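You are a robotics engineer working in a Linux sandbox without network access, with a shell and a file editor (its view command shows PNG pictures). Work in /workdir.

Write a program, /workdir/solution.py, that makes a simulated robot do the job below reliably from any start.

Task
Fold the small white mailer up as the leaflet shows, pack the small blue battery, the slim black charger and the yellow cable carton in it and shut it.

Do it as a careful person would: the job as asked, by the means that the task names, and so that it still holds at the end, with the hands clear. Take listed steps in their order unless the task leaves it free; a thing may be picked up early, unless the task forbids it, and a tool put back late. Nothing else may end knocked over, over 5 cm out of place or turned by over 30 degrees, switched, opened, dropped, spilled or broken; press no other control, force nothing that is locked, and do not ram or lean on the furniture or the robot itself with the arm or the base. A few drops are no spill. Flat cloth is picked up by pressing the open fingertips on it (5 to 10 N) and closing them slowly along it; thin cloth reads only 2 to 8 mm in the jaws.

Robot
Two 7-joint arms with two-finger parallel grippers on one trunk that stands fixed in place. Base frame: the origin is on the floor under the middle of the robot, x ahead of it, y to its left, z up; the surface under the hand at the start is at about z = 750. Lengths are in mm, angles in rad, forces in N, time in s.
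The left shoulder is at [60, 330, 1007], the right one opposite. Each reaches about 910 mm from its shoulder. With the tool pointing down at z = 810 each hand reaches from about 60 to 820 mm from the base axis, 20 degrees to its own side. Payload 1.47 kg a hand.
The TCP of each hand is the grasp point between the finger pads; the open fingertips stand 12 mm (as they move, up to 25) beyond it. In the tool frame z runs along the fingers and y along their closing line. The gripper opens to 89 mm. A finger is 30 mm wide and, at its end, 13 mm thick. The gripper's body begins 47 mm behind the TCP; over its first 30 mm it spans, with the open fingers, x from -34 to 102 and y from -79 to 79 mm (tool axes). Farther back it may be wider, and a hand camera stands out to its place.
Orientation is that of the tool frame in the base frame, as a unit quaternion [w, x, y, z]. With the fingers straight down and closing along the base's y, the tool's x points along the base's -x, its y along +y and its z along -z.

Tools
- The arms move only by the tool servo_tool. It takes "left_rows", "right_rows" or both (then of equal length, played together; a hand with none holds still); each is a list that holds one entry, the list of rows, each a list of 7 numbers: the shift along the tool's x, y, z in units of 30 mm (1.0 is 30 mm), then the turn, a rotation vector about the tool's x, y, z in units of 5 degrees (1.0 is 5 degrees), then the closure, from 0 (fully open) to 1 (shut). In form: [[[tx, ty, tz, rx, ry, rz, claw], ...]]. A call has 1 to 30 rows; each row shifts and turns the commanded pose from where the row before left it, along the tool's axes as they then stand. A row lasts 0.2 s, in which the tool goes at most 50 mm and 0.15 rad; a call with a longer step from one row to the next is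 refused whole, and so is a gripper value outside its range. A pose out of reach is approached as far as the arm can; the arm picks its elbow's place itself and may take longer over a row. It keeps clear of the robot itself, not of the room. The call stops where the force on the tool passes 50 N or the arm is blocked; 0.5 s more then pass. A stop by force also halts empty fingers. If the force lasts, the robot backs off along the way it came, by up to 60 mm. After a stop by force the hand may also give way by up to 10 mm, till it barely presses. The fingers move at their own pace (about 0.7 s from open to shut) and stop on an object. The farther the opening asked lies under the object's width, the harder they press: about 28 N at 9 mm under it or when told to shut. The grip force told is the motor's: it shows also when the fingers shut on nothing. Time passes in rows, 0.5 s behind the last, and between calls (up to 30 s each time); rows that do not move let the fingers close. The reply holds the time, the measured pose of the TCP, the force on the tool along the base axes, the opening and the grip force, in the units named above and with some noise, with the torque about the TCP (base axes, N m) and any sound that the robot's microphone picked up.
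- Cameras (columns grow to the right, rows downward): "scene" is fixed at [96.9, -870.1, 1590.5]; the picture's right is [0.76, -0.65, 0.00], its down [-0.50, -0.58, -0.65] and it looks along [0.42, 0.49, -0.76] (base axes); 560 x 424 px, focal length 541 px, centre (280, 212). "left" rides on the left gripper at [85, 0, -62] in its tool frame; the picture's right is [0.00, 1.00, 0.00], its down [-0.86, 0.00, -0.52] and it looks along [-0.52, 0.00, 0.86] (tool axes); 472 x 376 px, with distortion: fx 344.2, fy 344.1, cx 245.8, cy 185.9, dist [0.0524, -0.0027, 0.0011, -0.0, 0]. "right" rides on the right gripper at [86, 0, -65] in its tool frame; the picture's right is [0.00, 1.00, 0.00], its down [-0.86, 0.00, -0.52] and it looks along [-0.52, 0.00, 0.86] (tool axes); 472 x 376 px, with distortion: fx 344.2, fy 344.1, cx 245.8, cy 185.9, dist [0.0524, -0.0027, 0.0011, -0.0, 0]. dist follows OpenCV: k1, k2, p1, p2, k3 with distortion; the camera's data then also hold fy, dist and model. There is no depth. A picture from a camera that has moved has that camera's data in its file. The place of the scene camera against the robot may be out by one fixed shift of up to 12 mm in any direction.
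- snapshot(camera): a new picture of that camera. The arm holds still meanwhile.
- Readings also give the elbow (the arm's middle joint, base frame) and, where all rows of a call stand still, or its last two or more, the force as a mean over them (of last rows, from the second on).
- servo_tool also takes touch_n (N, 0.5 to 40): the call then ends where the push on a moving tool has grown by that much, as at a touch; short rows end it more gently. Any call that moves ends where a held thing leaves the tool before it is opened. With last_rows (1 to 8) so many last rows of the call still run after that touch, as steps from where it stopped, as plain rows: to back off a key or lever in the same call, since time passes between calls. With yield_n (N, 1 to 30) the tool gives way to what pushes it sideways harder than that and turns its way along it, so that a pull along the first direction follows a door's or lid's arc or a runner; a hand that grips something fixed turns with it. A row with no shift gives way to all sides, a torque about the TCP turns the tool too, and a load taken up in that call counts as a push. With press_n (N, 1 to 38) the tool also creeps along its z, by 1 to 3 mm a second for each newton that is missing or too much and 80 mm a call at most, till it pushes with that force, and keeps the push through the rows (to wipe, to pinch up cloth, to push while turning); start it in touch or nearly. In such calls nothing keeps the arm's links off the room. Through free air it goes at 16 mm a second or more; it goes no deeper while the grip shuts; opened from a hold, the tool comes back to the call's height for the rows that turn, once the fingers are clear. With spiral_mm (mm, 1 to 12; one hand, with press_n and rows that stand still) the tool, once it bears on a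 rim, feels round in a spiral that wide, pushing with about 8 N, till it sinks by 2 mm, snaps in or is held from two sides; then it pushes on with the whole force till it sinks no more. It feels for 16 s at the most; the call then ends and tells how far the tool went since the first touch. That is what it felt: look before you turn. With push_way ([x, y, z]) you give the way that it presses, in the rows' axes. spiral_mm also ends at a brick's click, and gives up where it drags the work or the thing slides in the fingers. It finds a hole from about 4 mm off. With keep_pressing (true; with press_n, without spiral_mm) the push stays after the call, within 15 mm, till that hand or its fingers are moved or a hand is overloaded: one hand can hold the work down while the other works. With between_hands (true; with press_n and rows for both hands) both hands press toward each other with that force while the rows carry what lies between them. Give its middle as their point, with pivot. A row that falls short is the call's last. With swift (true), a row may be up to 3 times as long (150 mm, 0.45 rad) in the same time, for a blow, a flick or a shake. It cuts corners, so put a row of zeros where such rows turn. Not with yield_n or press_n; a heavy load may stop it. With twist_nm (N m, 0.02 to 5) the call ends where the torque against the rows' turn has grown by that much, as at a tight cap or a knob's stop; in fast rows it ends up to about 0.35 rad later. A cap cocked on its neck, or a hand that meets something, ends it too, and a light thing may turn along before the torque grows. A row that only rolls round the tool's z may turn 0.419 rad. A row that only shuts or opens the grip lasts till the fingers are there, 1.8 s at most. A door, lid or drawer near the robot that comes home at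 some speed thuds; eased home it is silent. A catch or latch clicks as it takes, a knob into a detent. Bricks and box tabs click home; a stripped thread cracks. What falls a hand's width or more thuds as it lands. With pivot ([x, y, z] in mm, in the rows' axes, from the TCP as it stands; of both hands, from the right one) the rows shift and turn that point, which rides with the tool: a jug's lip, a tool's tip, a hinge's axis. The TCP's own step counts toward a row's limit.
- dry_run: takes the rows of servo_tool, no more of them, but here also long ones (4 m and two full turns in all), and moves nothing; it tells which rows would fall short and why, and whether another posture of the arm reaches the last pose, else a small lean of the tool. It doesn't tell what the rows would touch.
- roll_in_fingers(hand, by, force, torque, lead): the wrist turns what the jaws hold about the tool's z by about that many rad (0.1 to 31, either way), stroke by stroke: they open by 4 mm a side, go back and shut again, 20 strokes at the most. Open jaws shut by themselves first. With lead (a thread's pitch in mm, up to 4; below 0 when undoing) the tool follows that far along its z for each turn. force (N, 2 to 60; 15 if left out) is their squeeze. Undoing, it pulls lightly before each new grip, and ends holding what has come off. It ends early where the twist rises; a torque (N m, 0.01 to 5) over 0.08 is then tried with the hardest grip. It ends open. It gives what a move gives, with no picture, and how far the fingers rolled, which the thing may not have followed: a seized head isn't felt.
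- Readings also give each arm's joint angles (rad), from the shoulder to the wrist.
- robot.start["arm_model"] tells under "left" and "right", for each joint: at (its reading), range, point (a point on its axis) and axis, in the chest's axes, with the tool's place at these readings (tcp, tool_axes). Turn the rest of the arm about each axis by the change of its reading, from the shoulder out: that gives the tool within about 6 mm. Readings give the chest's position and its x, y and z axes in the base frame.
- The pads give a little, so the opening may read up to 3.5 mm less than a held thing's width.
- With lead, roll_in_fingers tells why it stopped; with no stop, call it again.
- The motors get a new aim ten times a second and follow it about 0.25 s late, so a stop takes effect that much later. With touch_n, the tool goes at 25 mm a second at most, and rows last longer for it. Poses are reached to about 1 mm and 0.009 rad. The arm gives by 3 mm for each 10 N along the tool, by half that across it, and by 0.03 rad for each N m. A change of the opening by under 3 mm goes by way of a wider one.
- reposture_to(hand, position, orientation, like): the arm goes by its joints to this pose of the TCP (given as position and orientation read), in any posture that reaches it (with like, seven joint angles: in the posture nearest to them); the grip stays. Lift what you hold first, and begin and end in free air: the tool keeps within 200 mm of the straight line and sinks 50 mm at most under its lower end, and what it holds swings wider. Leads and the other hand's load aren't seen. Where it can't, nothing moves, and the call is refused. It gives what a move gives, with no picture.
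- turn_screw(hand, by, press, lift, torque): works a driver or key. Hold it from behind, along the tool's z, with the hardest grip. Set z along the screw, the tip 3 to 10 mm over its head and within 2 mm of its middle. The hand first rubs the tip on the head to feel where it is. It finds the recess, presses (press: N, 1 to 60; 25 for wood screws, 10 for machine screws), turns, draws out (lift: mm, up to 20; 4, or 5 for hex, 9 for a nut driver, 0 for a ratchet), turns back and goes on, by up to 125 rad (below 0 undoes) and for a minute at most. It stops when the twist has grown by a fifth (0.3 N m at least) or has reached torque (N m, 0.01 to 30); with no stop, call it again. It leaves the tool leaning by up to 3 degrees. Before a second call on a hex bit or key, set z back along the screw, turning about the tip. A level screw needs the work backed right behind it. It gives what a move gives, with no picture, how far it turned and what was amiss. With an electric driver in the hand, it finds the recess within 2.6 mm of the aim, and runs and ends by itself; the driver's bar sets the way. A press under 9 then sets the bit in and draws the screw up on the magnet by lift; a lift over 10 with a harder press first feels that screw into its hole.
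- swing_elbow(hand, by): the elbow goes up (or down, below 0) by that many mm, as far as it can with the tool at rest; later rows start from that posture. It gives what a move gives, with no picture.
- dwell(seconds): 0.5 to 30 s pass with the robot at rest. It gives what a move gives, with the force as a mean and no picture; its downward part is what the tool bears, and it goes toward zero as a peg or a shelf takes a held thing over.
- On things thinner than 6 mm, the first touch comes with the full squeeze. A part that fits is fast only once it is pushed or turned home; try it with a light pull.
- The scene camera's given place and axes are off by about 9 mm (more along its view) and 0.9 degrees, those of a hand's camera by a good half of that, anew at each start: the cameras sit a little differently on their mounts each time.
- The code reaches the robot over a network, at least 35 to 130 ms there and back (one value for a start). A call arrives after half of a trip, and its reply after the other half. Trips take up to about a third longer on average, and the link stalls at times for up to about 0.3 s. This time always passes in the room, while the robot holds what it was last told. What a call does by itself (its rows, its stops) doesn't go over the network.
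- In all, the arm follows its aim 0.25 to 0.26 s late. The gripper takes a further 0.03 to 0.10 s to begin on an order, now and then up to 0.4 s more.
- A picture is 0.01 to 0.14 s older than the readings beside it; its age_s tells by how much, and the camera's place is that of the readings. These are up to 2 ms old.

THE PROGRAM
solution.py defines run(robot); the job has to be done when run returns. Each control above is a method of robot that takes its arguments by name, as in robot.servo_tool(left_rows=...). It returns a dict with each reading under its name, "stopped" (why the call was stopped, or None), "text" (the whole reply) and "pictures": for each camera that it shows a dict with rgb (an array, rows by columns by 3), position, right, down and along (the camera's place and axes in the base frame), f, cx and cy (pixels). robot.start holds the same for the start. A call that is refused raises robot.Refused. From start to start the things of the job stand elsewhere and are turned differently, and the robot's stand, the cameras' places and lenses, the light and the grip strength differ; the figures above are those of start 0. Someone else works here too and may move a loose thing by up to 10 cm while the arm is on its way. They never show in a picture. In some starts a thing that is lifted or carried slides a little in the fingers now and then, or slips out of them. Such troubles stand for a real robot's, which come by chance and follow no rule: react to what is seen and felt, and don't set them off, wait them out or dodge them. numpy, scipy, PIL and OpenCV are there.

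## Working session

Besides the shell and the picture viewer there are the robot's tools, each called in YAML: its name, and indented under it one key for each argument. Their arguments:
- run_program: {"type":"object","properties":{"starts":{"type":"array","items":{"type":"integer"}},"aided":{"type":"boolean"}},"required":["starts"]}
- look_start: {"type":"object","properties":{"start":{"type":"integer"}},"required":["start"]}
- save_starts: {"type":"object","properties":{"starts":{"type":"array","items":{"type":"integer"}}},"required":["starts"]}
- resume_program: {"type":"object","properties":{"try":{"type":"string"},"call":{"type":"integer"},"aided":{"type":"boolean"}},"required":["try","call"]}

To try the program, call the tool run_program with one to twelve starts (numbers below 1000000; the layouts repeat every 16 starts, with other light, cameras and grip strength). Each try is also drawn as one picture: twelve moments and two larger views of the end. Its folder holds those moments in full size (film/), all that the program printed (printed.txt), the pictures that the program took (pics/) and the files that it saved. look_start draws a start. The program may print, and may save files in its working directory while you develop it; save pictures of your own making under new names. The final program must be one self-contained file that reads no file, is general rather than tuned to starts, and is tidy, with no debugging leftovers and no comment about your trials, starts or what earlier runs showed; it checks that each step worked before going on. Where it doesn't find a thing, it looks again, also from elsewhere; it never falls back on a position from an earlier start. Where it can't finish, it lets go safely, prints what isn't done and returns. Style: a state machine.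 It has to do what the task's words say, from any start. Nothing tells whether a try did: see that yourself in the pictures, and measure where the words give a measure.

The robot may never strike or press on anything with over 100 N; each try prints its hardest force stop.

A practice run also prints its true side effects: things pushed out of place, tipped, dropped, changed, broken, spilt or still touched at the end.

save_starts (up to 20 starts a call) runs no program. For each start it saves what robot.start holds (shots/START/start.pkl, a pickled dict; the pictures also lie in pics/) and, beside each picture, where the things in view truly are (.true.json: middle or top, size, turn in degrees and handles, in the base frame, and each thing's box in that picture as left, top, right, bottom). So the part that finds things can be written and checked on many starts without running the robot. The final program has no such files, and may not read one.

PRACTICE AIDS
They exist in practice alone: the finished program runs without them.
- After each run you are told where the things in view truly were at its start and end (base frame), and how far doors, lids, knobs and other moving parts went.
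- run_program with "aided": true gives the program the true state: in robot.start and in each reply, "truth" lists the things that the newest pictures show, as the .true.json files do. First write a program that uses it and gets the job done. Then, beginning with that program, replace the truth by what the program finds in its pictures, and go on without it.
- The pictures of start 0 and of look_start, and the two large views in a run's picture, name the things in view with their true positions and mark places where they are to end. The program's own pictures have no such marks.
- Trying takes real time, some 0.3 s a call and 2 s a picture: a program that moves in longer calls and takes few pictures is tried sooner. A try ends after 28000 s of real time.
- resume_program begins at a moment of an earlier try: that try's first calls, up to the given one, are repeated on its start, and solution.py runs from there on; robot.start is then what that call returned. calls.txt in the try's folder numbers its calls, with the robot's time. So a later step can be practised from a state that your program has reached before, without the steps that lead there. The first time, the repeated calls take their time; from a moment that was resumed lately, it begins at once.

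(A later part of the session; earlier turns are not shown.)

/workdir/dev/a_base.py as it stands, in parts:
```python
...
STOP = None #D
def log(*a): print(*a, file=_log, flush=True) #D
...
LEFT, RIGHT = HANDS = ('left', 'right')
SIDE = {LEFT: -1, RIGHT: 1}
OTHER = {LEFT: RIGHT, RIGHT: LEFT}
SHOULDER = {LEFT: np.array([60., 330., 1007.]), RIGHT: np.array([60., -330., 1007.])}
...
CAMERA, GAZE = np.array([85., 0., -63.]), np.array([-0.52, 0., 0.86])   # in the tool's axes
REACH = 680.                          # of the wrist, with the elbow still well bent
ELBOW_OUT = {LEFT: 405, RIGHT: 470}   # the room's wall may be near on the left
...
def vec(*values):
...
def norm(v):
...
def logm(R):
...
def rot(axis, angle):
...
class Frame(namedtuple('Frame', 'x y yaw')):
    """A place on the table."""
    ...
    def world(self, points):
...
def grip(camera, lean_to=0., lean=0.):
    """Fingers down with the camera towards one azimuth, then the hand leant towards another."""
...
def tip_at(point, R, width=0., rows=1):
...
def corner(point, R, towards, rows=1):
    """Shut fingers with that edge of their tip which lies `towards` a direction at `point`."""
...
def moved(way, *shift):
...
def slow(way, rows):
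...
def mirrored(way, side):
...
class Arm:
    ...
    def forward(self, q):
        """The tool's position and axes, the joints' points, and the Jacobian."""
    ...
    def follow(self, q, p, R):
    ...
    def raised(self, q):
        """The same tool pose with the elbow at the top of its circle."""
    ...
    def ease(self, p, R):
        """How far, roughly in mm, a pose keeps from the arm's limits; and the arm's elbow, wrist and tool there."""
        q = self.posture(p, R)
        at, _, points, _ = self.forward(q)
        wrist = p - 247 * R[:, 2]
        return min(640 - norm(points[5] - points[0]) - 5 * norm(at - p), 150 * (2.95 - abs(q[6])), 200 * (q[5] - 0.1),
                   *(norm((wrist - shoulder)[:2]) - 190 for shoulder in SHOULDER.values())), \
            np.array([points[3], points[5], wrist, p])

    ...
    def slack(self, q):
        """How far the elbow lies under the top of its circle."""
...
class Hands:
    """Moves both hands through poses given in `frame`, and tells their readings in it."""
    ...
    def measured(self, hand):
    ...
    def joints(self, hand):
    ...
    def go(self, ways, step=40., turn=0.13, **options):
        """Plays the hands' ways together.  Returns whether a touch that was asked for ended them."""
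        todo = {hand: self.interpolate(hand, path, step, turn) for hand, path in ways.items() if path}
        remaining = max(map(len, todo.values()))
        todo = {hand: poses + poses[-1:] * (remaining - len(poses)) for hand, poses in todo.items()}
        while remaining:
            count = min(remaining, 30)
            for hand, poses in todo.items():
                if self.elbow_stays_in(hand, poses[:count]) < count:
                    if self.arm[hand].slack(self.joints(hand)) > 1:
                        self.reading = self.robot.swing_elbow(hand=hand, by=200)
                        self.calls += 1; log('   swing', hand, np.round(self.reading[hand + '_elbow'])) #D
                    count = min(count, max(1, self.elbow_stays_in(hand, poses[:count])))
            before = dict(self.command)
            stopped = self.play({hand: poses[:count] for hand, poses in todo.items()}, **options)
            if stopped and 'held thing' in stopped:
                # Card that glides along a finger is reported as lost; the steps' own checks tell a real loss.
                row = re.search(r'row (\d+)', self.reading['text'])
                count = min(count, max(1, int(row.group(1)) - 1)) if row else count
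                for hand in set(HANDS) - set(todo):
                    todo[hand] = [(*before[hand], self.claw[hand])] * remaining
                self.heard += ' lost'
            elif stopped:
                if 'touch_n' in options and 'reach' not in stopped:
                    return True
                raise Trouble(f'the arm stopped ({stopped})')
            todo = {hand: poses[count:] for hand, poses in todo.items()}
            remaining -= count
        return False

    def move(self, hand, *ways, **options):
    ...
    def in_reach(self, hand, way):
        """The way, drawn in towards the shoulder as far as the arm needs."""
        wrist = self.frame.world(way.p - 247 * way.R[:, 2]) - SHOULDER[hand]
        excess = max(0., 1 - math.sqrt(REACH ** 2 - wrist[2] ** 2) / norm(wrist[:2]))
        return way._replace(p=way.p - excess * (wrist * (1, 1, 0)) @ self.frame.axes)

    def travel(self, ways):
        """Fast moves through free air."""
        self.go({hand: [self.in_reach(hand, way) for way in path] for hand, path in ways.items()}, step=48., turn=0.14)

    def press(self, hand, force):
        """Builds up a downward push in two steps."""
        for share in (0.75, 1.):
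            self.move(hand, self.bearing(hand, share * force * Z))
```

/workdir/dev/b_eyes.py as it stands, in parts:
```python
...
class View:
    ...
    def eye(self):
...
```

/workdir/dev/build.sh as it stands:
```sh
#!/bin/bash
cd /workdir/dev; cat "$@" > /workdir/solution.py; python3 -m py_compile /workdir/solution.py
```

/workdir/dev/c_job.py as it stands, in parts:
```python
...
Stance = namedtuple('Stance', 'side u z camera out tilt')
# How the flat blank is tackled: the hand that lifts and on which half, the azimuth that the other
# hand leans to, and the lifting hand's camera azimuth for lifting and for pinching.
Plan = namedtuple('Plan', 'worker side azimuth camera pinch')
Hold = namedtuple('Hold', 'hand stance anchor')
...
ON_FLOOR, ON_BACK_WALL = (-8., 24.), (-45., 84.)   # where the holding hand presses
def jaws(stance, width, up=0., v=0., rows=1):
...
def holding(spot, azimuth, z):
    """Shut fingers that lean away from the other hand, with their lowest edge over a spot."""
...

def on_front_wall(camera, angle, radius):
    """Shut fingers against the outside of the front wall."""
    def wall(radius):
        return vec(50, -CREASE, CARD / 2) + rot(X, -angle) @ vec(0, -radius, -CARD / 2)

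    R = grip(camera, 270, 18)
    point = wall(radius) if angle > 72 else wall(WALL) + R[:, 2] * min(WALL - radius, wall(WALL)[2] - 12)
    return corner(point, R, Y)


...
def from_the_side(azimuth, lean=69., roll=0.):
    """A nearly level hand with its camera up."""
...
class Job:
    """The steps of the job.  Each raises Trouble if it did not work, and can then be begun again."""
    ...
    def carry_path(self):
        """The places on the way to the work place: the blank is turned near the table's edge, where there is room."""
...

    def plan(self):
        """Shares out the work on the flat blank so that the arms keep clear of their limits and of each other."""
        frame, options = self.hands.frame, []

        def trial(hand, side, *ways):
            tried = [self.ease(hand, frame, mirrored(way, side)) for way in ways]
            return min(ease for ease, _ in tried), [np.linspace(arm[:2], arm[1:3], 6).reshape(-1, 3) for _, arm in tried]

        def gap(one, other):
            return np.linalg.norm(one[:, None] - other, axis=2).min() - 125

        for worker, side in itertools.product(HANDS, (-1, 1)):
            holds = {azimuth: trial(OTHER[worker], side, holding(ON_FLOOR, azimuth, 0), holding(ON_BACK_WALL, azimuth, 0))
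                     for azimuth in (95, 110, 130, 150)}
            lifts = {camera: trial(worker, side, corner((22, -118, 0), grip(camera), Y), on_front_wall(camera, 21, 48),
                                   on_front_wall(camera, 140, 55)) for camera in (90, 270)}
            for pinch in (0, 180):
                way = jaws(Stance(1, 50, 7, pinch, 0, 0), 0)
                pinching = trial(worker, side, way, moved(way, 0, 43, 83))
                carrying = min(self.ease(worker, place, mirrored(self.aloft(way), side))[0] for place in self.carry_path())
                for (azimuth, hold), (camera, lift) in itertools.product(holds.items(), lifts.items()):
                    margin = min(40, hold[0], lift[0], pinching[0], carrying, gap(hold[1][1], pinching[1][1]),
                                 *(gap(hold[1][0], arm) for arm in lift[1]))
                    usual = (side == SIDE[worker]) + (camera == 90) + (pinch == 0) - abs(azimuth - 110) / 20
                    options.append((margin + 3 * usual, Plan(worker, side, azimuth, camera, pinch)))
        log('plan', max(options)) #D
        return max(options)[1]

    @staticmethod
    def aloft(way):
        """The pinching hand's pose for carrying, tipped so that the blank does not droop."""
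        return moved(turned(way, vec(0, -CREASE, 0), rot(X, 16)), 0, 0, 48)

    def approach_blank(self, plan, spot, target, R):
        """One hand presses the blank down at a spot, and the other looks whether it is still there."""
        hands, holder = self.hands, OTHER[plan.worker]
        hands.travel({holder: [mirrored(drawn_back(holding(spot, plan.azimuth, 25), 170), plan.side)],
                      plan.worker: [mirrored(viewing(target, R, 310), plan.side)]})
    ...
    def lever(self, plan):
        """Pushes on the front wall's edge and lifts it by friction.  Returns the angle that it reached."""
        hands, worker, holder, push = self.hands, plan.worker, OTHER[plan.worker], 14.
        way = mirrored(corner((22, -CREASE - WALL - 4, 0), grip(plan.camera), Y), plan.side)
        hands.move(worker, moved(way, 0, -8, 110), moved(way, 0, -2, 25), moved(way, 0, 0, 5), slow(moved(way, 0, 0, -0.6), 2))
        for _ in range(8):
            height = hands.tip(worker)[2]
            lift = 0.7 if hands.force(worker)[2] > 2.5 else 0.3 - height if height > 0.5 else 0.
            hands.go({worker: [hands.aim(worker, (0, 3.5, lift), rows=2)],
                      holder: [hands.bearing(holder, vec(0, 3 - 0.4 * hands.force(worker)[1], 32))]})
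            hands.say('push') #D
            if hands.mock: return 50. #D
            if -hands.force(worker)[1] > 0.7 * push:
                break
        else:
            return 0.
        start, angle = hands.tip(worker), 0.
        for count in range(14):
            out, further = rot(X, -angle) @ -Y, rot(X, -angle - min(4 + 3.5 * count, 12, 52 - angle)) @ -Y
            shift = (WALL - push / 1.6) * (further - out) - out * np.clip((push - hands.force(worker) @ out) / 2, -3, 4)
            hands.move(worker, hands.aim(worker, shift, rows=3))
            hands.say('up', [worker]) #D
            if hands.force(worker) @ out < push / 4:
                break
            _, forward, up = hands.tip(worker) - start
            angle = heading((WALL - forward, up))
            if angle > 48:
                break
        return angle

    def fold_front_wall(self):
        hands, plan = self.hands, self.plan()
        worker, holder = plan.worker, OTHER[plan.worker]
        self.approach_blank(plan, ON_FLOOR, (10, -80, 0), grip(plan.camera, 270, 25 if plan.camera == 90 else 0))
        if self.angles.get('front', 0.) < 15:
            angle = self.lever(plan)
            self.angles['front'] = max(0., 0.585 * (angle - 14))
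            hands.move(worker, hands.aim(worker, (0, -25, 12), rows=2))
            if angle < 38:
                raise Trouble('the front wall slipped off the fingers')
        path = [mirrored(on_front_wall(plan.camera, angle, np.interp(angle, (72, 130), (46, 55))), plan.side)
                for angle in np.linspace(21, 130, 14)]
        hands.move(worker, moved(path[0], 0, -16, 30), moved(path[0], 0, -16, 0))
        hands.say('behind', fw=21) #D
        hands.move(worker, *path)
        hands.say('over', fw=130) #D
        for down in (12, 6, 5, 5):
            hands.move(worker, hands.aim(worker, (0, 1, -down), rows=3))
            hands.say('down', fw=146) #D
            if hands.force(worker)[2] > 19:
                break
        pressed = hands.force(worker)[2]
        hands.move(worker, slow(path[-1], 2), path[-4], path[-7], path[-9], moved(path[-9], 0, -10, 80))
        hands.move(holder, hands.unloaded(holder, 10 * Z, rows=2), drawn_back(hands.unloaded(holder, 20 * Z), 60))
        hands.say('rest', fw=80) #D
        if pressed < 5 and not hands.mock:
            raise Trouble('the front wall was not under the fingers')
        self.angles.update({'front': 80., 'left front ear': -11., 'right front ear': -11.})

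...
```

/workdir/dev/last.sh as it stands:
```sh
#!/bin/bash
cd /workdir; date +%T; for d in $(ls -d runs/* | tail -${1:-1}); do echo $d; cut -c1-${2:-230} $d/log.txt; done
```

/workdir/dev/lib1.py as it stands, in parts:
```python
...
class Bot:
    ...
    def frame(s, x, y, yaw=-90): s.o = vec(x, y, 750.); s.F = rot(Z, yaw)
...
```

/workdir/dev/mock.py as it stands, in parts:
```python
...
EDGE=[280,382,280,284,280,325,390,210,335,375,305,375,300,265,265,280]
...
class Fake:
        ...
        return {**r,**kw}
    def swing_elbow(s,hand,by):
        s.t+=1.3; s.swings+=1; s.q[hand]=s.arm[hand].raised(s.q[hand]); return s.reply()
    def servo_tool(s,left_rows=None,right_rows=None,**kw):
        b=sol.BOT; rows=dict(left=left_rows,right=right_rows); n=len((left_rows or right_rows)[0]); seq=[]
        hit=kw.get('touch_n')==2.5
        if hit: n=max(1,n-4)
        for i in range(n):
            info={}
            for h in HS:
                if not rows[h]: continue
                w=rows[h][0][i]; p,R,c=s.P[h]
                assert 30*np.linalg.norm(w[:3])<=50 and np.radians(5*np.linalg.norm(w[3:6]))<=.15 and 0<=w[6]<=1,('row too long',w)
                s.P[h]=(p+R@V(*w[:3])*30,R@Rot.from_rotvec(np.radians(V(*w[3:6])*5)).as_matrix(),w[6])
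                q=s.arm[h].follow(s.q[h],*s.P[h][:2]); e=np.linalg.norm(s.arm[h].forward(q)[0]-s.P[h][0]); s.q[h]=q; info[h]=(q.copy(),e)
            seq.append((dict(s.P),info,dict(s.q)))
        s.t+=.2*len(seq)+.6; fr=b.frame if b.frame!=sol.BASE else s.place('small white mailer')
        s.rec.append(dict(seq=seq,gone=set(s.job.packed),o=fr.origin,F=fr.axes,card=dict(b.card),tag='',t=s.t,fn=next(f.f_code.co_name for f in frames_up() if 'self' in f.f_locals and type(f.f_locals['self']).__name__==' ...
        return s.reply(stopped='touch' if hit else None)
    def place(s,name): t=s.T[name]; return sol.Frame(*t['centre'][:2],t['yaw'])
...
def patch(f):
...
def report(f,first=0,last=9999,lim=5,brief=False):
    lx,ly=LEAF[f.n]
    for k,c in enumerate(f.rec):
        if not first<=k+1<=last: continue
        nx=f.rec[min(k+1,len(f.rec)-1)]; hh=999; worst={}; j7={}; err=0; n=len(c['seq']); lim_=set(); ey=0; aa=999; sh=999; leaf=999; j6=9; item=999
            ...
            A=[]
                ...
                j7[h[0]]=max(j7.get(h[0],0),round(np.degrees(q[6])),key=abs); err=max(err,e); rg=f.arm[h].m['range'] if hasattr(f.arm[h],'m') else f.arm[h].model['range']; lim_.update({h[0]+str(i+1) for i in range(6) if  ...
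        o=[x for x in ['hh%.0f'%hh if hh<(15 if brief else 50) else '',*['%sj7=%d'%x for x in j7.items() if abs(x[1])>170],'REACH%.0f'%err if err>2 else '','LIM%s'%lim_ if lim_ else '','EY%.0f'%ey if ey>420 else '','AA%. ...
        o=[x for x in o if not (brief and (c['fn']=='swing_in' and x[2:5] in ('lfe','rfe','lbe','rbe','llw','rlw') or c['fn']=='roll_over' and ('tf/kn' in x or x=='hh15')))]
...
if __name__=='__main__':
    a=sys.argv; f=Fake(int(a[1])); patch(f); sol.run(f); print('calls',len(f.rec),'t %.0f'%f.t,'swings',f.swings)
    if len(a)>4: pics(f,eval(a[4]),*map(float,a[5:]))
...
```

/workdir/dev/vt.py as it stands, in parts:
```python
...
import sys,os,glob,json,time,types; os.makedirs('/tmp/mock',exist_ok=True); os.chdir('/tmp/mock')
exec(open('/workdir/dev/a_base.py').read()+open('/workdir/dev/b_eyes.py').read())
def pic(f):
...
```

```bash
cd /workdir && cat > dev/t_j7.py <<'E'

def run(robot):
    hands = Hands(robot); hands.frame = Frame(350., 20., -90.)
    def show(tag, h):
        p, R = hands.measured(h); log(tag, np.round(np.degrees(hands.joints(h))), np.round(hands.reading[h + '_elbow']), 'slack %.0f' % hands.arm[h].slack(hands.joints(h)), 'err %.1f %.1f' % (norm(p - hands.frame.world(W.p)), math.degrees(norm(logm(R.T @ hands.frame.axes @ W.R)))), hands.reading['stopped'])
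    at = lambda roll: tip_at((150, -60, 120), from_the_side(20, 65, roll))
    hands.travel({LEFT: [mirrored(tip_at((200, -30, 240), grip(270)), -1)], RIGHT: [tip_at((160, -30, 240), grip(175, 0, 30)), at(-20)]})
    for roll in (-20, -10, 0, 5, 10, 15, 20, 25, 30, 40, 0):
        W = at(roll)
        try: hands.move(RIGHT, slow(W, 2))
        except Trouble as t: log(t)
        show('roll %d' % roll, RIGHT)
    at = lambda cam: tip_at((80, -12, 120), grip(cam, 0, 24))
    hands.travel({RIGHT: [at(200), at(240)]})
    for cam in (245, 252, 260, 268, 276, 284, 292, 300, 250):
        W = at(cam)
        try: hands.move(RIGHT, slow(W, 2))
        except Trouble as t: log(t)
        show('cam %d' % cam, RIGHT)
E
dev/build.sh a_base.py b_eyes.py c_job.py t_j7.py
```

```text
(no output)
```

run_program:
  starts: [8]
  aided: true

```text
start 8: the program ran to its end; ended at 35 s after 28 calls; force stops 0; side effects: none; picture: runs/062_start8/film.png
truly, at the start (base frame, mm): small white mailer middle [484.0, 35.0, 751.0], turned -89.0 degrees; small blue battery middle [651.0, 280.0, 759.0], turned -34.0 degrees; small white mailer inside top [488.0, 35.0, 753.0], turned -89.0 degrees; slim black charger middle [575.0, -246.0, 758.0], turned 107.0 degrees; yellow cable carton middle [587.0, -321.0, 758.0], turned -111.0 degrees; small white mailer left front ear middle [401.0, 141.0, 751.0], turned to -0.0 degrees (shut 90.0, open 0.0); small white mailer left outer wall middle [482.0, 155.0, 751.0], turned to -0.0 degrees (shut 90.0, open 0.0); small white mailer left wall top middle [482.0, 190.0, 751.0], turned to -0.0 degrees (shut 90.0, open 0.0); small white mailer left inner wall middle [481.0, 224.0, 751.0], turned to 0.0 degrees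 (shut 90.0, open 0.0); small white mailer front wall middle [401.0, 34.0, 751.0], turned to 0.0 degrees (shut 90.0, open 0.0); small white mailer left back ear middle [564.0, 143.0, 751.0], turned to 0.0 degrees (shut 90.0, open 0.0); small white mailer right inner wall middle [486.0, -154.0, 751.0], turned to 0.0 degrees (shut 90.0, open 0.0); small white mailer right wall top middle [485.0, -120.0, 751.0], turned to -0.0 degrees (shut 90.0, open 0.0); small white mailer back wall middle [567.0, 36.0, 751.0], turned to -0.0 degrees (shut 90.0, open 0.0); small white mailer right front ear middle [403.0, -74.0, 751.0], turned to -0.0 degrees (shut 90.0, open 0.0); small white mailer right outer wall middle [485.0, -85.0, 751.0], turned to -0.0 degrees (shut 90.0, open 0.0)
truly, at the end (base frame, mm): small white mailer middle [484.0, 35.0, 751.0], turned -89.0 degrees; small blue battery middle [651.0, 280.0, 759.0], turned -34.0 degrees; small white mailer inside top [488.0, 35.0, 753.0], turned -89.0 degrees; slim black charger middle [575.0, -246.0, 758.0], turned 107.0 degrees; yellow cable carton middle [587.0, -321.0, 758.0], turned -111.0 degrees; small white mailer right front ear middle [403.0, -74.0, 751.0], turned to -0.0 degrees (shut 90.0, open 0.0); small white mailer front wall middle [401.0, 34.0, 751.0], turned to 0.0 degrees (shut 90.0, open 0.0); small white mailer right outer wall middle [485.0, -85.0, 751.0], turned to -0.0 degrees (shut 90.0, open 0.0); small white mailer right wall top middle [485.0, -120.0, 751.0], turned to -0.0 degrees (shut 90.0, open 0.0); small white mailer right inner wall middle [486.0, -154.0, 751.0], turned to 0.0 degrees (shut 90.0, open 0.0); small white mailer left front ear middle [401.0, 141.0, 751.0], turned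 to -0.0 degrees (shut 90.0, open 0.0); small white mailer right back ear middle [566.0, -72.0, 751.0], turned to 0.0 degrees (shut 90.0, open 0.0); small white mailer back wall middle [567.0, 36.0, 751.0], turned to -0.0 degrees (shut 90.0, open 0.0); small white mailer left outer wall middle [482.0, 155.0, 751.0], turned to -0.0 degrees (shut 90.0, open 0.0); small white mailer left inner wall middle [481.0, 224.0, 751.0], turned to 0.0 degrees (shut 90.0, open 0.0); small white mailer left wall top middle [482.0, 190.0, 751.0], turned to -0.0 degrees (shut 90.0, open 0.0)
truly, parts that move: small white mailer left front ear turns from 90 (shut) to 0 (open) degrees: -0 at the start, -0 to -0 on the way, -0 at the end; small white mailer left outer wall turns from 90 (shut) to 0 (open) degrees: -0 at the start, -0 to -0 on the way, -0 at the end; small white mailer left wall top turns from 90 (shut) to 0 (open) degrees: -0 at the start, -0 to -0 on the way, -0 at the end; small white mailer left inner wall turns from 90 (shut) to 0 (open) degrees: 0 at the start, 0 to 0 on the way, 0 at the end; small white mailer front wall turns from 90 (shut) to 0 (open) degrees: 0 at the start, 0 to 0 on the way, 0 at the end; small white mailer left back ear turns from 90 (shut) to 0 (open) degrees: 0 at the start, 0 to 0 on the way, 0 at the end; small white mailer right inner wall turns from 90 (shut) to 0 (open) degrees: 0 at the start, 0 to 0 on the way, 0 at the end; small white mailer right wall top turns from 90 (shut) to 0 (open) degrees: -0 at the start, -0 to -0 on the way, -0 at the end
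```

```bash
cd /workdir && dev/last.sh
```

```text
14:49:05
runs/062_start8
   swing left [  14.  401. 1294.]
   swing left [ -16.  424. 1278.]
   ELBOW [ -42.  446. 1261.]
   swing right [  -2. -377. 1294.]
   ELBOW [ -42.  446. 1262.]
   ELBOW [ -40.  445. 1262.]
roll -20 [  32.   -5.  -36.  154.   56.   78. -131.] [  91. -349. 1302.] slack 0 err 0.7 0.4 None
   ELBOW [ -40.  445. 1262.]
roll -10 [  32.   -5.  -35.  154.   56.   77. -141.] [  90. -349. 1305.] slack 0 err 0.8 0.1 None
   ELBOW [ -40.  445. 1262.]
roll 0 [  32.   -5.  -36.  154.   56.   77. -151.] [  90. -346. 1303.] slack 0 err 0.8 0.2 None
   ELBOW [ -38.  445. 1261.]
roll 5 [  32.   -5.  -36.  154.   56.   77. -156.] [  92. -346. 1305.] slack 0 err 0.7 0.2 None
   ELBOW [ -40.  445. 1260.]
roll 10 [  32.   -5.  -36.  154.   56.   77. -161.] [  91. -345. 1303.] slack 0 err 1.6 0.3 None
   ELBOW [ -40.  445. 1260.]
roll 15 [  32.   -5.  -36.  154.   56.   77. -166.] [  90. -350. 1304.] slack 0 err 1.5 0.0 None
   ELBOW [ -40.  445. 1260.]
roll 20 [  32.   -5.  -36.  154.   56.   78. -171.] [  93. -345. 1301.] slack 0 err 1.2 0.3 None
   ELBOW [ -40.  445. 1260.]
roll 25 [  32.   -5.  -36.  154.   56.   77. -176.] [  91. -348. 1304.] slack 0 err 1.4 0.2 None
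   ELBOW [ -39.  448. 1262.]
roll 30 [  67.  -14.  -70.  155.   50.   69. -175.] [  86. -401. 1295.] slack 7 err 1.4 0.4 None
   ELBOW [ -41.  446. 1263.]
roll 40 [  77.  -29.  -81.  157.   38.   59. -176.] [  82. -473. 1264.] slack 35 err 0.4 0.2 None
   ELBOW [ -41.  446. 1263.]
roll 0 [  76.  -26.  -79.  156.   41.   61. -138.] [  78. -457. 1273.] slack 28 err 0.8 0.3 None
   ELBOW [ -42.  446. 1262.]
   ELBOW [ -42.  446. 1262.]
cam 245 [  67.  -23.  -32.  156.   15.   30. -132.] [  58. -405. 1294.] slack 7 err 0.4 0.3 None
   ELBOW [ -42.  446. 1262.]
cam 252 [  68.  -23.  -33.  156.   14.   30. -138.] [  58. -408. 1295.] slack 7 err 0.8 0.1 None
   ELBOW [ -42.  446. 1262.]
cam 260 [  70.  -23.  -35.  156.   12.   30. -144.] [  60. -412. 1293.] slack 8 err 0.2 0.1 None
   ELBOW [ -42.  446. 1262.]
cam 268 [  72.  -24.  -37.  156.   11.   30. -152.] [  65. -418. 1295.] slack 9 err 0.3 0.3 None
   ELBOW [ -43.  445. 1262.]
cam 276 [  73.  -24.  -38.  155.    9.   30. -158.] [  67. -417. 1292.] slack 10 err 1.1 0.3 None
   ELBOW [ -40.  448. 1264.]
cam 284 [  74.  -25.  -40.  156.    8.   29. -165.] [  68. -426. 1286.] slack 12 err 0.5 0.2 None
   ELBOW [ -40.  448. 1264.]
cam 292 [  82.  -28.  -48.  156.   -2.   29. -166.] [  84. -439. 1282.] slack 20 err 0.4 0.2 None
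   ELBOW [ -40.  448. 1264.]
cam 300 [  85.  -30.  -52.  156.   -6.   30. -171.] [  91. -449. 1277.] slack 24 err 0.1 0.1 None
   ELBOW [ -42.  443. 1260.]
cam 250 [  78.  -27.  -44.  156.    3.   29. -127.] [  77. -432. 1288.] slack 15 err 1.1 0.2 None
```

```bash
cd /workdir
dev/build.sh a_base.py b_eyes.py c_job.py; cat > /tmp/pl.py <<'E'
import sys,time; sys.path.insert(0,'/workdir/dev')
from mock import *
for n in range(16):
    f=Fake(n); j=sol.Job(f); j.hands.frame=p=f.place('small white mailer'); j.edge=EDGE[n]; j.home=sol.Frame(max(j.edge+70,350.),np.clip(p.y-20,-45,90),-90.)
    sol.log=lambda *a: print(n,np.round(p),*a[1:]); t=time.time(); j.plan()
print(time.time()-t)
E
python3 /tmp/pl.py;  python3 /tmp/det.py 7 "fold the left ears" "[4,5]"; python3 /tmp/det.py 7 "fold the left ears" "[38,39,40]" right
```

```text
0 [ 433.  -15. -122.] (np.float64(10.217349437645737), Plan(worker='right', side=1, azimuth=150, camera=90, pinch=180))
1 [592. -20. 159.] (28.5394190007492, Plan(worker='left', side=-1, azimuth=95, camera=90, pinch=0))
2 [ 385.   43. -105.] (np.float64(42.83742822029791), Plan(worker='right', side=1, azimuth=110, camera=90, pinch=180))
3 [473. -58. -69.] (np.float64(14.445638554680158), Plan(worker='left', side=-1, azimuth=150, camera=90, pinch=180))
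4 [515. 186. 159.] (np.float64(32.13405474588449), Plan(worker='left', side=-1, azimuth=150, camera=90, pinch=0))
5 [436.  34. -84.] (46.0, Plan(worker='left', side=-1, azimuth=110, camera=90, pinch=180))
6 [571.  96. -50.] (np.float64(25.20367950544677), Plan(worker='right', side=1, azimuth=110, camera=90, pinch=0))
7 [ 342.  128. -119.] (-15.373410404488965, Plan(worker='right', side=1, azimuth=110, camera=90, pinch=0))
8 [484.  35. -89.] (46.0, Plan(worker='right', side=1, azimuth=110, camera=90, pinch=180))
9 [613. 115.   3.] (np.float64(21.344956822059586), Plan(worker='right', side=-1, azimuth=110, camera=90, pinch=0))
10 [ 409.   86. -121.] (np.float64(6.768008155221992), Plan(worker='right', side=1, azimuth=130, camera=90, pinch=180))
11 [580. -80. -83.] (np.float64(24.91907330424332), Plan(worker='left', side=-1, azimuth=150, camera=90, pinch=0))
12 [432.  64. -77.] (46.0, Plan(worker='left', side=-1, azimuth=110, camera=90, pinch=180))
13 [457. -38. 162.] (np.float64(-3.9471016251885978), Plan(worker='left', side=-1, azimuth=95, camera=90, pinch=0))
14 [480. -29. -63.] (np.float64(4.7902582457406595), Plan(worker='left', side=-1, azimuth=150, camera=90, pinch=180))
15 [478.  22. -81.] (43.0, Plan(worker='left', side=-1, azimuth=130, camera=90, pinch=180))
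1.0784032344818115
4 approach_blank  [342. 128. 750.]
   0 l [ 477.  214. 1084.] cam 112 lean 1 to -9 [  3.  -8.  11. 106.   2.  83. 127.] e0 [  71.  319. 1304.]
   0 r [ 461. -188. 1082.] cam -112 lean 2 to -209 [ -1. -12.  19. 111.   2.  79. 130.] e0 [  47. -313. 1304.]
   2 l [ 472.  201. 1068.] cam 97 lean 4 to -9 [  5.  -6.  11. 106.   2.  84. 113.] e0 [  81.  318. 1304.]
   2 r [ 423. -123. 1061.] cam -97 lean 6 to -209 [  5. -16.  24. 118.   1.  74. 125.] e0 [  23. -312. 1302.]
   4 l [ 467.  188. 1053.] cam 82 lean 7 to -9 [  6.  -3.  12. 105.   2.  85. 100.] e0 [  92.  316. 1303.]
   4 r [ 385.  -59. 1040.] cam -82 lean 10 to -209 [ 10. -16.  31. 120.  -2.  70. 123.] e0 [  19. -310. 1301.]
   6 l [ 461.  176. 1037.] cam 67 lean 10 to -9 [  7.  -1.  12. 105.   2.  86.  86.] e0 [ 104.  313. 1301.]
   6 r [ 347.    5. 1019.] cam -67 lean 15 to -209 [ 14. -11.  39. 119.  -8.  68. 123.] e0 [  36. -302. 1302.]
   8 l [ 456.  163. 1021.] cam 52 lean 13 to -9 [  8.   2.  13. 105.   2.  87.  73.] e0 [ 117.  310. 1299.]
   8 r [309.  70. 998.] cam -52 lean 19 to -209 [ 19.   0.  48. 113. -20.  70. 126.] e0 [  81. -282. 1300.]
   10 l [ 451.  151. 1005.] cam 37 lean 16 to -9 [  9.   4.  14. 104.   3.  88.  59.] e0 [ 130.  306. 1295.]
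   10 r [271. 134. 977.] cam -37 lean 23 to -209 [ 29.  17.  53. 102. -36.  79. 129.] e0 [ 143. -237. 1277.]
   12 l [445. 138. 989.] cam 21 lean 19 to -9 [  9.   7.  15. 103.   3.  88.  46.] e0 [ 144.  302. 1291.]
   12 r [252. 166. 967.] cam -29 lean 25 to -209 [ 36.  26.  53.  95. -43.  85. 127.] e0 [ 161. -204. 1257.]
   14 l [440. 125. 973.] cam 6 lean 22 to -9 [  9.  10.  17. 102.   4.  89.  32.] e0 [ 158.  298. 1286.]
   14 r [252. 166. 967.] cam -29 lean 25 to -209 [ 36.  26.  53.  95. -43.  85. 127.] e0 [ 161. -204. 1257.]
   16 l [435. 113. 958.] cam -9 lean 25 to -9 [  9.  14.  19. 101.   4.  90.  19.] e0 [ 174.  294. 1280.]
   16 r [252. 166. 967.] cam -29 lean 25 to -209 [ 36.  26.  53.  95. -43.  85. 127.] e0 [ 161. -204. 1257.]
5 approach_blank  [342. 128. 750.]
   0 l [420. 115. 928.] cam -9 lean 25 to -9 [  9.  13.  19. 108.   4.  84.  18.] e0 [ 168.  295. 1282.]
   2 l [392. 119. 868.] cam -9 lean 25 to -9 [ 10.  12.  19. 119.   5.  73.  18.] e0 [ 165.  294. 1283.]
   4 l [364. 124. 808.] cam -9 lean 25 to -9 [ 10.  14.  19. 128.   5.  62.  18.] e0 [ 174.  291. 1279.]
38 carry carried [342. 128. 750.]
   0 r [291.  40. 819.] cam -90 lean 13 to -180 [ -20.   58.   90.  134.  -79.   74. -156.] e0 [ 313. -365. 1160.]
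   2 r [295.  40. 800.] cam -90 lean 6 to -180 [ -20.   62.   87.  132.  -77.   72. -160.] e0 [ 324. -369. 1140.]
   4 r [298.  40. 781.] cam -90 lean 0 to -111 [ -20.   67.   84.  129.  -75.   71. -165.] e0 [ 333. -372. 1119.]
39 release released [350.  90. 750.]
   0 r [298.  40. 782.] cam -90 lean 0 to -121 [ -20.   66.   84.  129.  -74.   71. -165.] e0 [ 333. -372. 1119.]
   2 r [296.  40. 783.] cam -90 lean 0 to -143 [ -20.   66.   84.  129.  -74.   71. -165.] e0 [ 332. -372. 1120.]
   4 r [291.  40. 783.] cam -90 lean 0 to -143 [ -20.   66.   85.  129.  -74.   71. -164.] e0 [ 332. -372. 1120.]
   6 r [290.  40. 782.] cam -90 lean 0 to -143 [ -20.   66.   84.  130.  -74.   71. -164.] e0 [ 332. -371. 1120.]
   8 r [290.  40. 843.] cam -90 lean 0 to -143 [ -22.   63.   93.  128.  -67.   76. -166.] e0 [ 321. -381. 1141.]
   9 r [290.  40. 874.] cam -90 lean 0 to -143 [ -23.   62.   98.  127.  -63.   79. -167.] e0 [ 316. -384. 1150.]
40 fold_back_wall  [350.  90. 750.]
   0 r [290.  40. 899.] cam -90 lean 0 to -143 [ -15.   -5.   72.  130.    6.   51. -216.] e0 [  65. -280. 1300.]
   2 r [305.  -5. 922.] cam -90 lean 6 to -90 [  -6.  -22.   54.  138.   28.   54. -240.] e3 [ -16. -280. 1290.]
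   4 r [335. -95. 919.] cam -90 lean 19 to -90 [  -1.  -29.   32.  151.   41.   52. -266.] e0 [ -41. -301. 1285.]
   5 r [ 350. -140.  917.] cam -90 lean 25 to -90 [  -2.  -29.   22.  154.   44.   54. -279.] e0 [ -38. -307. 1287.]
```

```bash
cd /workdir && python3 - <<'E'
s=open('dev/c_job.py').read()
def rep(a,b,n=1):
    global s
    assert s.count(a)==n,(a,s.count(a)); s=s.replace(a,b)
rep("""# hand leans to, and the lifting hand's camera azimuth for lifting and for pinching.
Plan = namedtuple('Plan', 'worker side azimuth camera pinch')""","""# hand leans to, how far the lifting hand leans outwards, and its camera's azimuth for the pinch.
Plan = namedtuple('Plan', 'worker side azimuth out pinch')""")
rep("def on_front_wall(camera, angle, radius):","def on_front_wall(out, angle, radius):")
rep("    R = grip(camera, 270, 18)\n","    R = rot(Y, out) @ grip(90, 270, 18)\n")
a=s.index("    def plan(self):"); b=s.index("    @staticmethod\n    def aloft")
s=s[:a]+'''    def plan(self):
        """Shares out the work on the flat blank so that the arms keep clear of their limits and of each other."""
        frame, options = self.hands.frame, []

        def trial(hand, side, *ways):
            tried = [self.ease(hand, frame, mirrored(way, side)) for way in ways]
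            return min(ease for ease, _ in tried), [np.linspace(arm[:2], arm[1:3], 6).reshape(-1, 3) for _, arm in tried]

        def gap(one, other):
            return np.linalg.norm(one[:, None] - other, axis=2).min() - 115

        for worker, side in itertools.product(HANDS, (-1, 1)):
            holds = {azimuth: trial(OTHER[worker], side, holding(ON_FLOOR, azimuth, 0), holding(ON_BACK_WALL, azimuth, 0))
                     for azimuth in (95, 110, 130, 150)}
            lifts = {out: trial(worker, side, corner((22, -118, 0), grip(90), Y), on_front_wall(out, 21, 48),
                                on_front_wall(out, 140, 55)) for out in (0, 15)}
            for pinch in (0, 180):
                way = jaws(Stance(1, 50, 7, pinch, 0, 0), 0)
                pinching = trial(worker, side, way, moved(way, 0, 43, 83))
                carrying = min(self.ease(worker, place, mirrored(self.aloft(way), side))[0] for place in self.carry_path())
                for (azimuth, hold), (out, lift) in itertools.product(holds.items(), lifts.items()):
                    margins = (hold[0], lift[0], pinching[0], carrying, gap(hold[1][1], pinching[1][1]),
                               min(gap(hold[1][0], arm) for arm in lift[1]))
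                    unusual = 2 * (side != SIDE[worker]) + (out > 0) + abs(azimuth - 110) / 20
                    cost = sum(max(0, 40 - margin) ** 2 for margin in margins) + 100 * unusual
                    options.append((cost, Plan(worker, side, azimuth, out, pinch)))
                    self.dbg = getattr(self, 'dbg', {}); self.dbg[options[-1]] = np.round(margins) #D
        log('plan', min(options)[1], self.dbg[min(options)]) #D
        return min(options)[1]

'''+s[b:]
rep("grip(plan.camera), Y), plan.side)","grip(90), Y), plan.side)")
rep("grip(plan.camera, 270, 25 if plan.camera == 90 else 0))","grip(90, 270, 25))")
rep("on_front_wall(plan.camera, angle","on_front_wall(plan.out, angle")
open('dev/c_job.py','w').write(s)
s=open('dev/a_base.py').read()
rep('''        """The way, drawn in towards the shoulder as far as the arm needs."""
        wrist = self.frame.world(way.p - 247 * way.R[:, 2]) - SHOULDER[hand]
        excess = max(0., 1 - math.sqrt(REACH ** 2 - wrist[2] ** 2) / norm(wrist[:2]))
        return way._replace(p=way.p - excess * (wrist * (1, 1, 0)) @ self.frame.axes)
''','''        """The way, shifted level until the wrist is neither too far from its shoulder nor too near either."""
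        for name, shoulder in SHOULDER.items():
            x, y, z = self.frame.world(way.p - WRIST * way.R[:, 2]) - shoulder
            distance = math.hypot(x, y)
            allowed = np.clip(distance, 205, math.sqrt(REACH ** 2 - z ** 2) if name == hand else math.inf)
            way = way._replace(p=way.p + (allowed / distance - 1) * vec(x, y, 0) @ self.frame.axes)
        return way
''')
rep("wrist = p - 247 * R[:, 2]","wrist = p - WRIST * R[:, 2]")
rep("REACH = 680. ","WRIST = 247.                          # its distance behind the TCP\nREACH = 680. ")
rep("""step=48., turn=0.14)
""","""step=48., turn=0.14)
        for hand in ways:
            if self.arm[hand].slack(self.joints(hand)) > 25:
                self.raise_elbow(hand)

    def raise_elbow(self, hand):
        self.reading = self.robot.swing_elbow(hand=hand, by=200)
        self.calls += 1; log('   swing', hand, np.round(self.reading[hand + '_elbow'])) #D
""")
rep("""                        self.reading = self.robot.swing_elbow(hand=hand, by=200)
                        self.calls += 1; log('   swing', hand, np.round(self.reading[hand + '_elbow'])) #D
""","""                        self.raise_elbow(hand)
""")
open('dev/a_base.py','w').write(s)
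s=open('dev/mock.py').read()
rep("s.q[hand]=s.arm[hand].raised(s.q[hand]); return","s.q[hand]=s.solve(hand,s.arm[hand].raised(s.q[hand]),*s.P[hand][:2]); return")
rep("q=s.arm[h].follow(s.q[h],*s.P[h][:2]);","q=s.solve(h,s.q[h],*s.P[h][:2]);")
rep("    def swing_elbow","""    def solve(s,h,q,p,R):
        A=s.arm[h]; L=np.radians(175); q=q.copy()
        for it in range(12):
            at,axes,_,J=A.forward(q); e=np.r_[(p-at)/300,sol.logm(R@axes.T)]
            if np.linalg.norm(e)<2e-4 and abs(q[6])<=L: break
            d=J.T@np.linalg.solve(J@J.T+1e-4*np.eye(6),e)
            if abs(q[6]+d[6])>L:
                d7=np.clip(np.clip(q[6]+d[6],-L,L)-q[6],-.1,.1); J6=J[:,:6]; d=np.r_[J6.T@np.linalg.solve(J6@J6.T+1e-3*np.eye(6),e-J[:,6]*d7),d7]
            q=q+d*min(1,.15/max(1e-9,abs(d).max()))
        return q
    def swing_elbow""")
rep("if abs(x[1])>170]","if abs(x[1])>174]")
rep("f=Fake(int(a[1])); patch(f); sol.run(f)","f=Fake(int(a[1])); patch(f); sol.STOP=os.environ.get('STOP'); sol.run(f)")
open('dev/mock.py','w').write(s)
E
dev/build.sh a_base.py b_eyes.py c_job.py; python3 /tmp/pl.py
```

```text
0 [ 433.  -15. -122.] Plan(worker='right', side=1, azimuth=150, out=0, pinch=180) [77. 87. 87. 69. 61. 20.]
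1 [592. -20. 159.] Plan(worker='left', side=-1, azimuth=95, out=0, pinch=0) [ 30.  38.  22.  25. 121. 115.]
2 [ 385.   43. -105.] Plan(worker='right', side=1, azimuth=110, out=0, pinch=180) [131.  84.  87.  76.  47.  47.]
3 [473. -58. -69.] Plan(worker='left', side=-1, azimuth=150, out=0, pinch=180) [ 93.  99. 106.  80.  61.  24.]
4 [515. 186. 159.] Plan(worker='left', side=-1, azimuth=150, out=0, pinch=0) [ 56. 111. 117.  29.  84.  49.]
5 [436.  34. -84.] Plan(worker='left', side=-1, azimuth=110, out=0, pinch=180) [71. 47. 82. 64. 80. 67.]
6 [571.  96. -50.] Plan(worker='right', side=1, azimuth=110, out=15, pinch=180) [112.  53.  48.  61. 116. 109.]
7 [ 342.  128. -119.] Plan(worker='left', side=1, azimuth=95, out=15, pinch=0) [84. 17. 68. 44. 32. 72.]
8 [484.  35. -89.] Plan(worker='right', side=1, azimuth=110, out=0, pinch=180) [ 72.  44. 103.  69.  75.  63.]
9 [613. 115.   3.] Plan(worker='right', side=-1, azimuth=110, out=0, pinch=0) [ 88.  94.  41.  15.  84. 110.]
10 [ 409.   86. -121.] Plan(worker='left', side=-1, azimuth=110, out=15, pinch=0) [133.  25.  76.  27. 124. 118.]
11 [580. -80. -83.] Plan(worker='left', side=-1, azimuth=150, out=0, pinch=180) [29. 72. 85. 74. 86. 34.]
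12 [432.  64. -77.] Plan(worker='left', side=-1, azimuth=110, out=0, pinch=180) [42. 55. 78. 63. 76. 57.]
13 [457. -38. 162.] Plan(worker='left', side=-1, azimuth=95, out=0, pinch=0) [ 15. 110. 122. -11. 118. 113.]
14 [480. -29. -63.] Plan(worker='right', side=1, azimuth=110, out=15, pinch=180) [129.  22.  95.  33. 117. 110.]
15 [478.  22. -81.] Plan(worker='left', side=-1, azimuth=110, out=0, pinch=180) [31. 53. 92. 70. 74. 50.]
0.7828311920166016
```

```bash
cd /workdir && cat > dev/mockall.sh <<'E'
#!/bin/bash
# usage: [STOP=..] mockall.sh starts...
cd /workdir; printf '%s\n' "$@" | xargs -P2 -I{} sh -c 'OMP_NUM_THREADS=1 OPENBLAS_NUM_THREADS=1 python3 dev/mock.py {} > /tmp/m{}.txt 2>&1'
for n in "$@"; do echo "--- $n"; grep -v "^The mailer" /tmp/m$n.txt | grep -vE "^[0-9]+ fold_front_wall (over|down) t[0-9]+ hh-?[0-9]+$|132 t[0-9]+ l:tf/body4$" | cut -c1-140; done
E
chmod +x dev/mockall.sh; time STOP="fold the right ears" dev/mockall.sh $(seq 0 15)
```

```text
--- 0
calls 55 t 104 swings 1
--- 1
calls 61 t 108 swings 0
--- 2
calls 55 t 104 swings 1
1 views_from  t2 EY439
5 approach_blank  t16 AA113
6 land  t16 AA110
7 land  t19 AA108
8 land  t20 AA108
9 land held t21 AA108
10 lever  t23 AA108
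21 take_blank  t41 AA75
22 pinch  t43 AA100
--- 3
calls 54 t 102 swings 1
4 approach_blank  t13 AA123
5 approach_blank  t15 AA81
6 land  t16 AA78
7 land  t18 AA75
8 land  t19 AA75
9 land held t20 AA75
10 lever  t22 AA82
12 fold_front_wall  t24 AA124
19 fold_front_wall  t36 AA117
20 fold_front_wall rest t38 AA117
21 take_blank  t41 AA86
22 pinch  t42 AA110
--- 4
calls 63 t 121 swings 2
1 views_from  t2 lj7=175
13 fold_front_wall  t33 ITEM6
14 fold_front_wall behind t35 ITEM-4
--- 5
calls 55 t 104 swings 2
--- 6
calls 55 t 104 swings 0
1 views_from  t2 EY430
--- 7
calls 59 t 113 swings 5
4 approach_blank  t16 EY468
10 lever  t25 LIM{'l4'} EY476
11 lever push t26 LIM{'l4'}
12 fold_front_wall  t27 LIM{'l4'} EY424
13 fold_front_wall  t28 LIM{'l4'} EY437
14 fold_front_wall  t30 LIM{'l4'} EY455 SH189
15 fold_front_wall  t31 LIM{'l4'} EY458
16 fold_front_wall behind t32 LIM{'l4'} EY456
17 fold_front_wall over t35 LIM{'l4'}
22 fold_front_wall  t43 LIM{'l4'}
23 fold_front_wall  t46 EY500
25 take_blank  t50 EY498
--- 8
calls 55 t 102 swings 0
--- 9
calls 61 t 117 swings 2
1 views_from  t3 rj7=175 EY504
--- 10
calls 57 t 102 swings 3
4 approach_blank  t14 EY447
5 approach_blank  t16 EY443
11 lever  t26 EY436
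15 fold_front_wall behind t31 LIM{'l4'}
--- 11
calls 54 t 102 swings 1
5 approach_blank  t15 AA123
10 lever  t23 AA115
21 take_blank  t41 AA119
32 break_back_crease let go t59 REACH12
45 fold_back_wall  t85 LIM{'l3'}
46 fold_back_wall behind t86 LIM{'l3'}
47 fold_back_wall 118 t90 LIM{'l3'}
48 fold_back_wall 132 t92 LIM{'l3'} l:tf/body4
49 fold_back_wall down t93 LIM{'l3'}
50 fold_back_wall down t94 LIM{'l3'}
51 fold_back_wall down t96 LIM{'l3'}
52 fold_back_wall 118 t98 LIM{'l3'}
53 fold_back_wall  t101 LIM{'l3'}
--- 12
calls 56 t 105 swings 2
32 break_back_crease let go t58 REACH22
--- 13
calls 61 t 111 swings 2
1 views_from  t2 rj7=175
12 fold_front_wall  t31 ITEM-2
13 fold_front_wall behind t32 ITEM7
--- 14
calls 55 t 105 swings 1
13 fold_front_wall behind t27 j6=-0.02
14 fold_front_wall over t31 j6=-0.01
--- 15
calls 55 t 104 swings 1
21 take_blank  t41 AA123
32 break_back_crease let go t59 REACH35
33 carry  t62 REACH3
real	2m36.377s
user	5m3.208s
sys	0m1.643s
```

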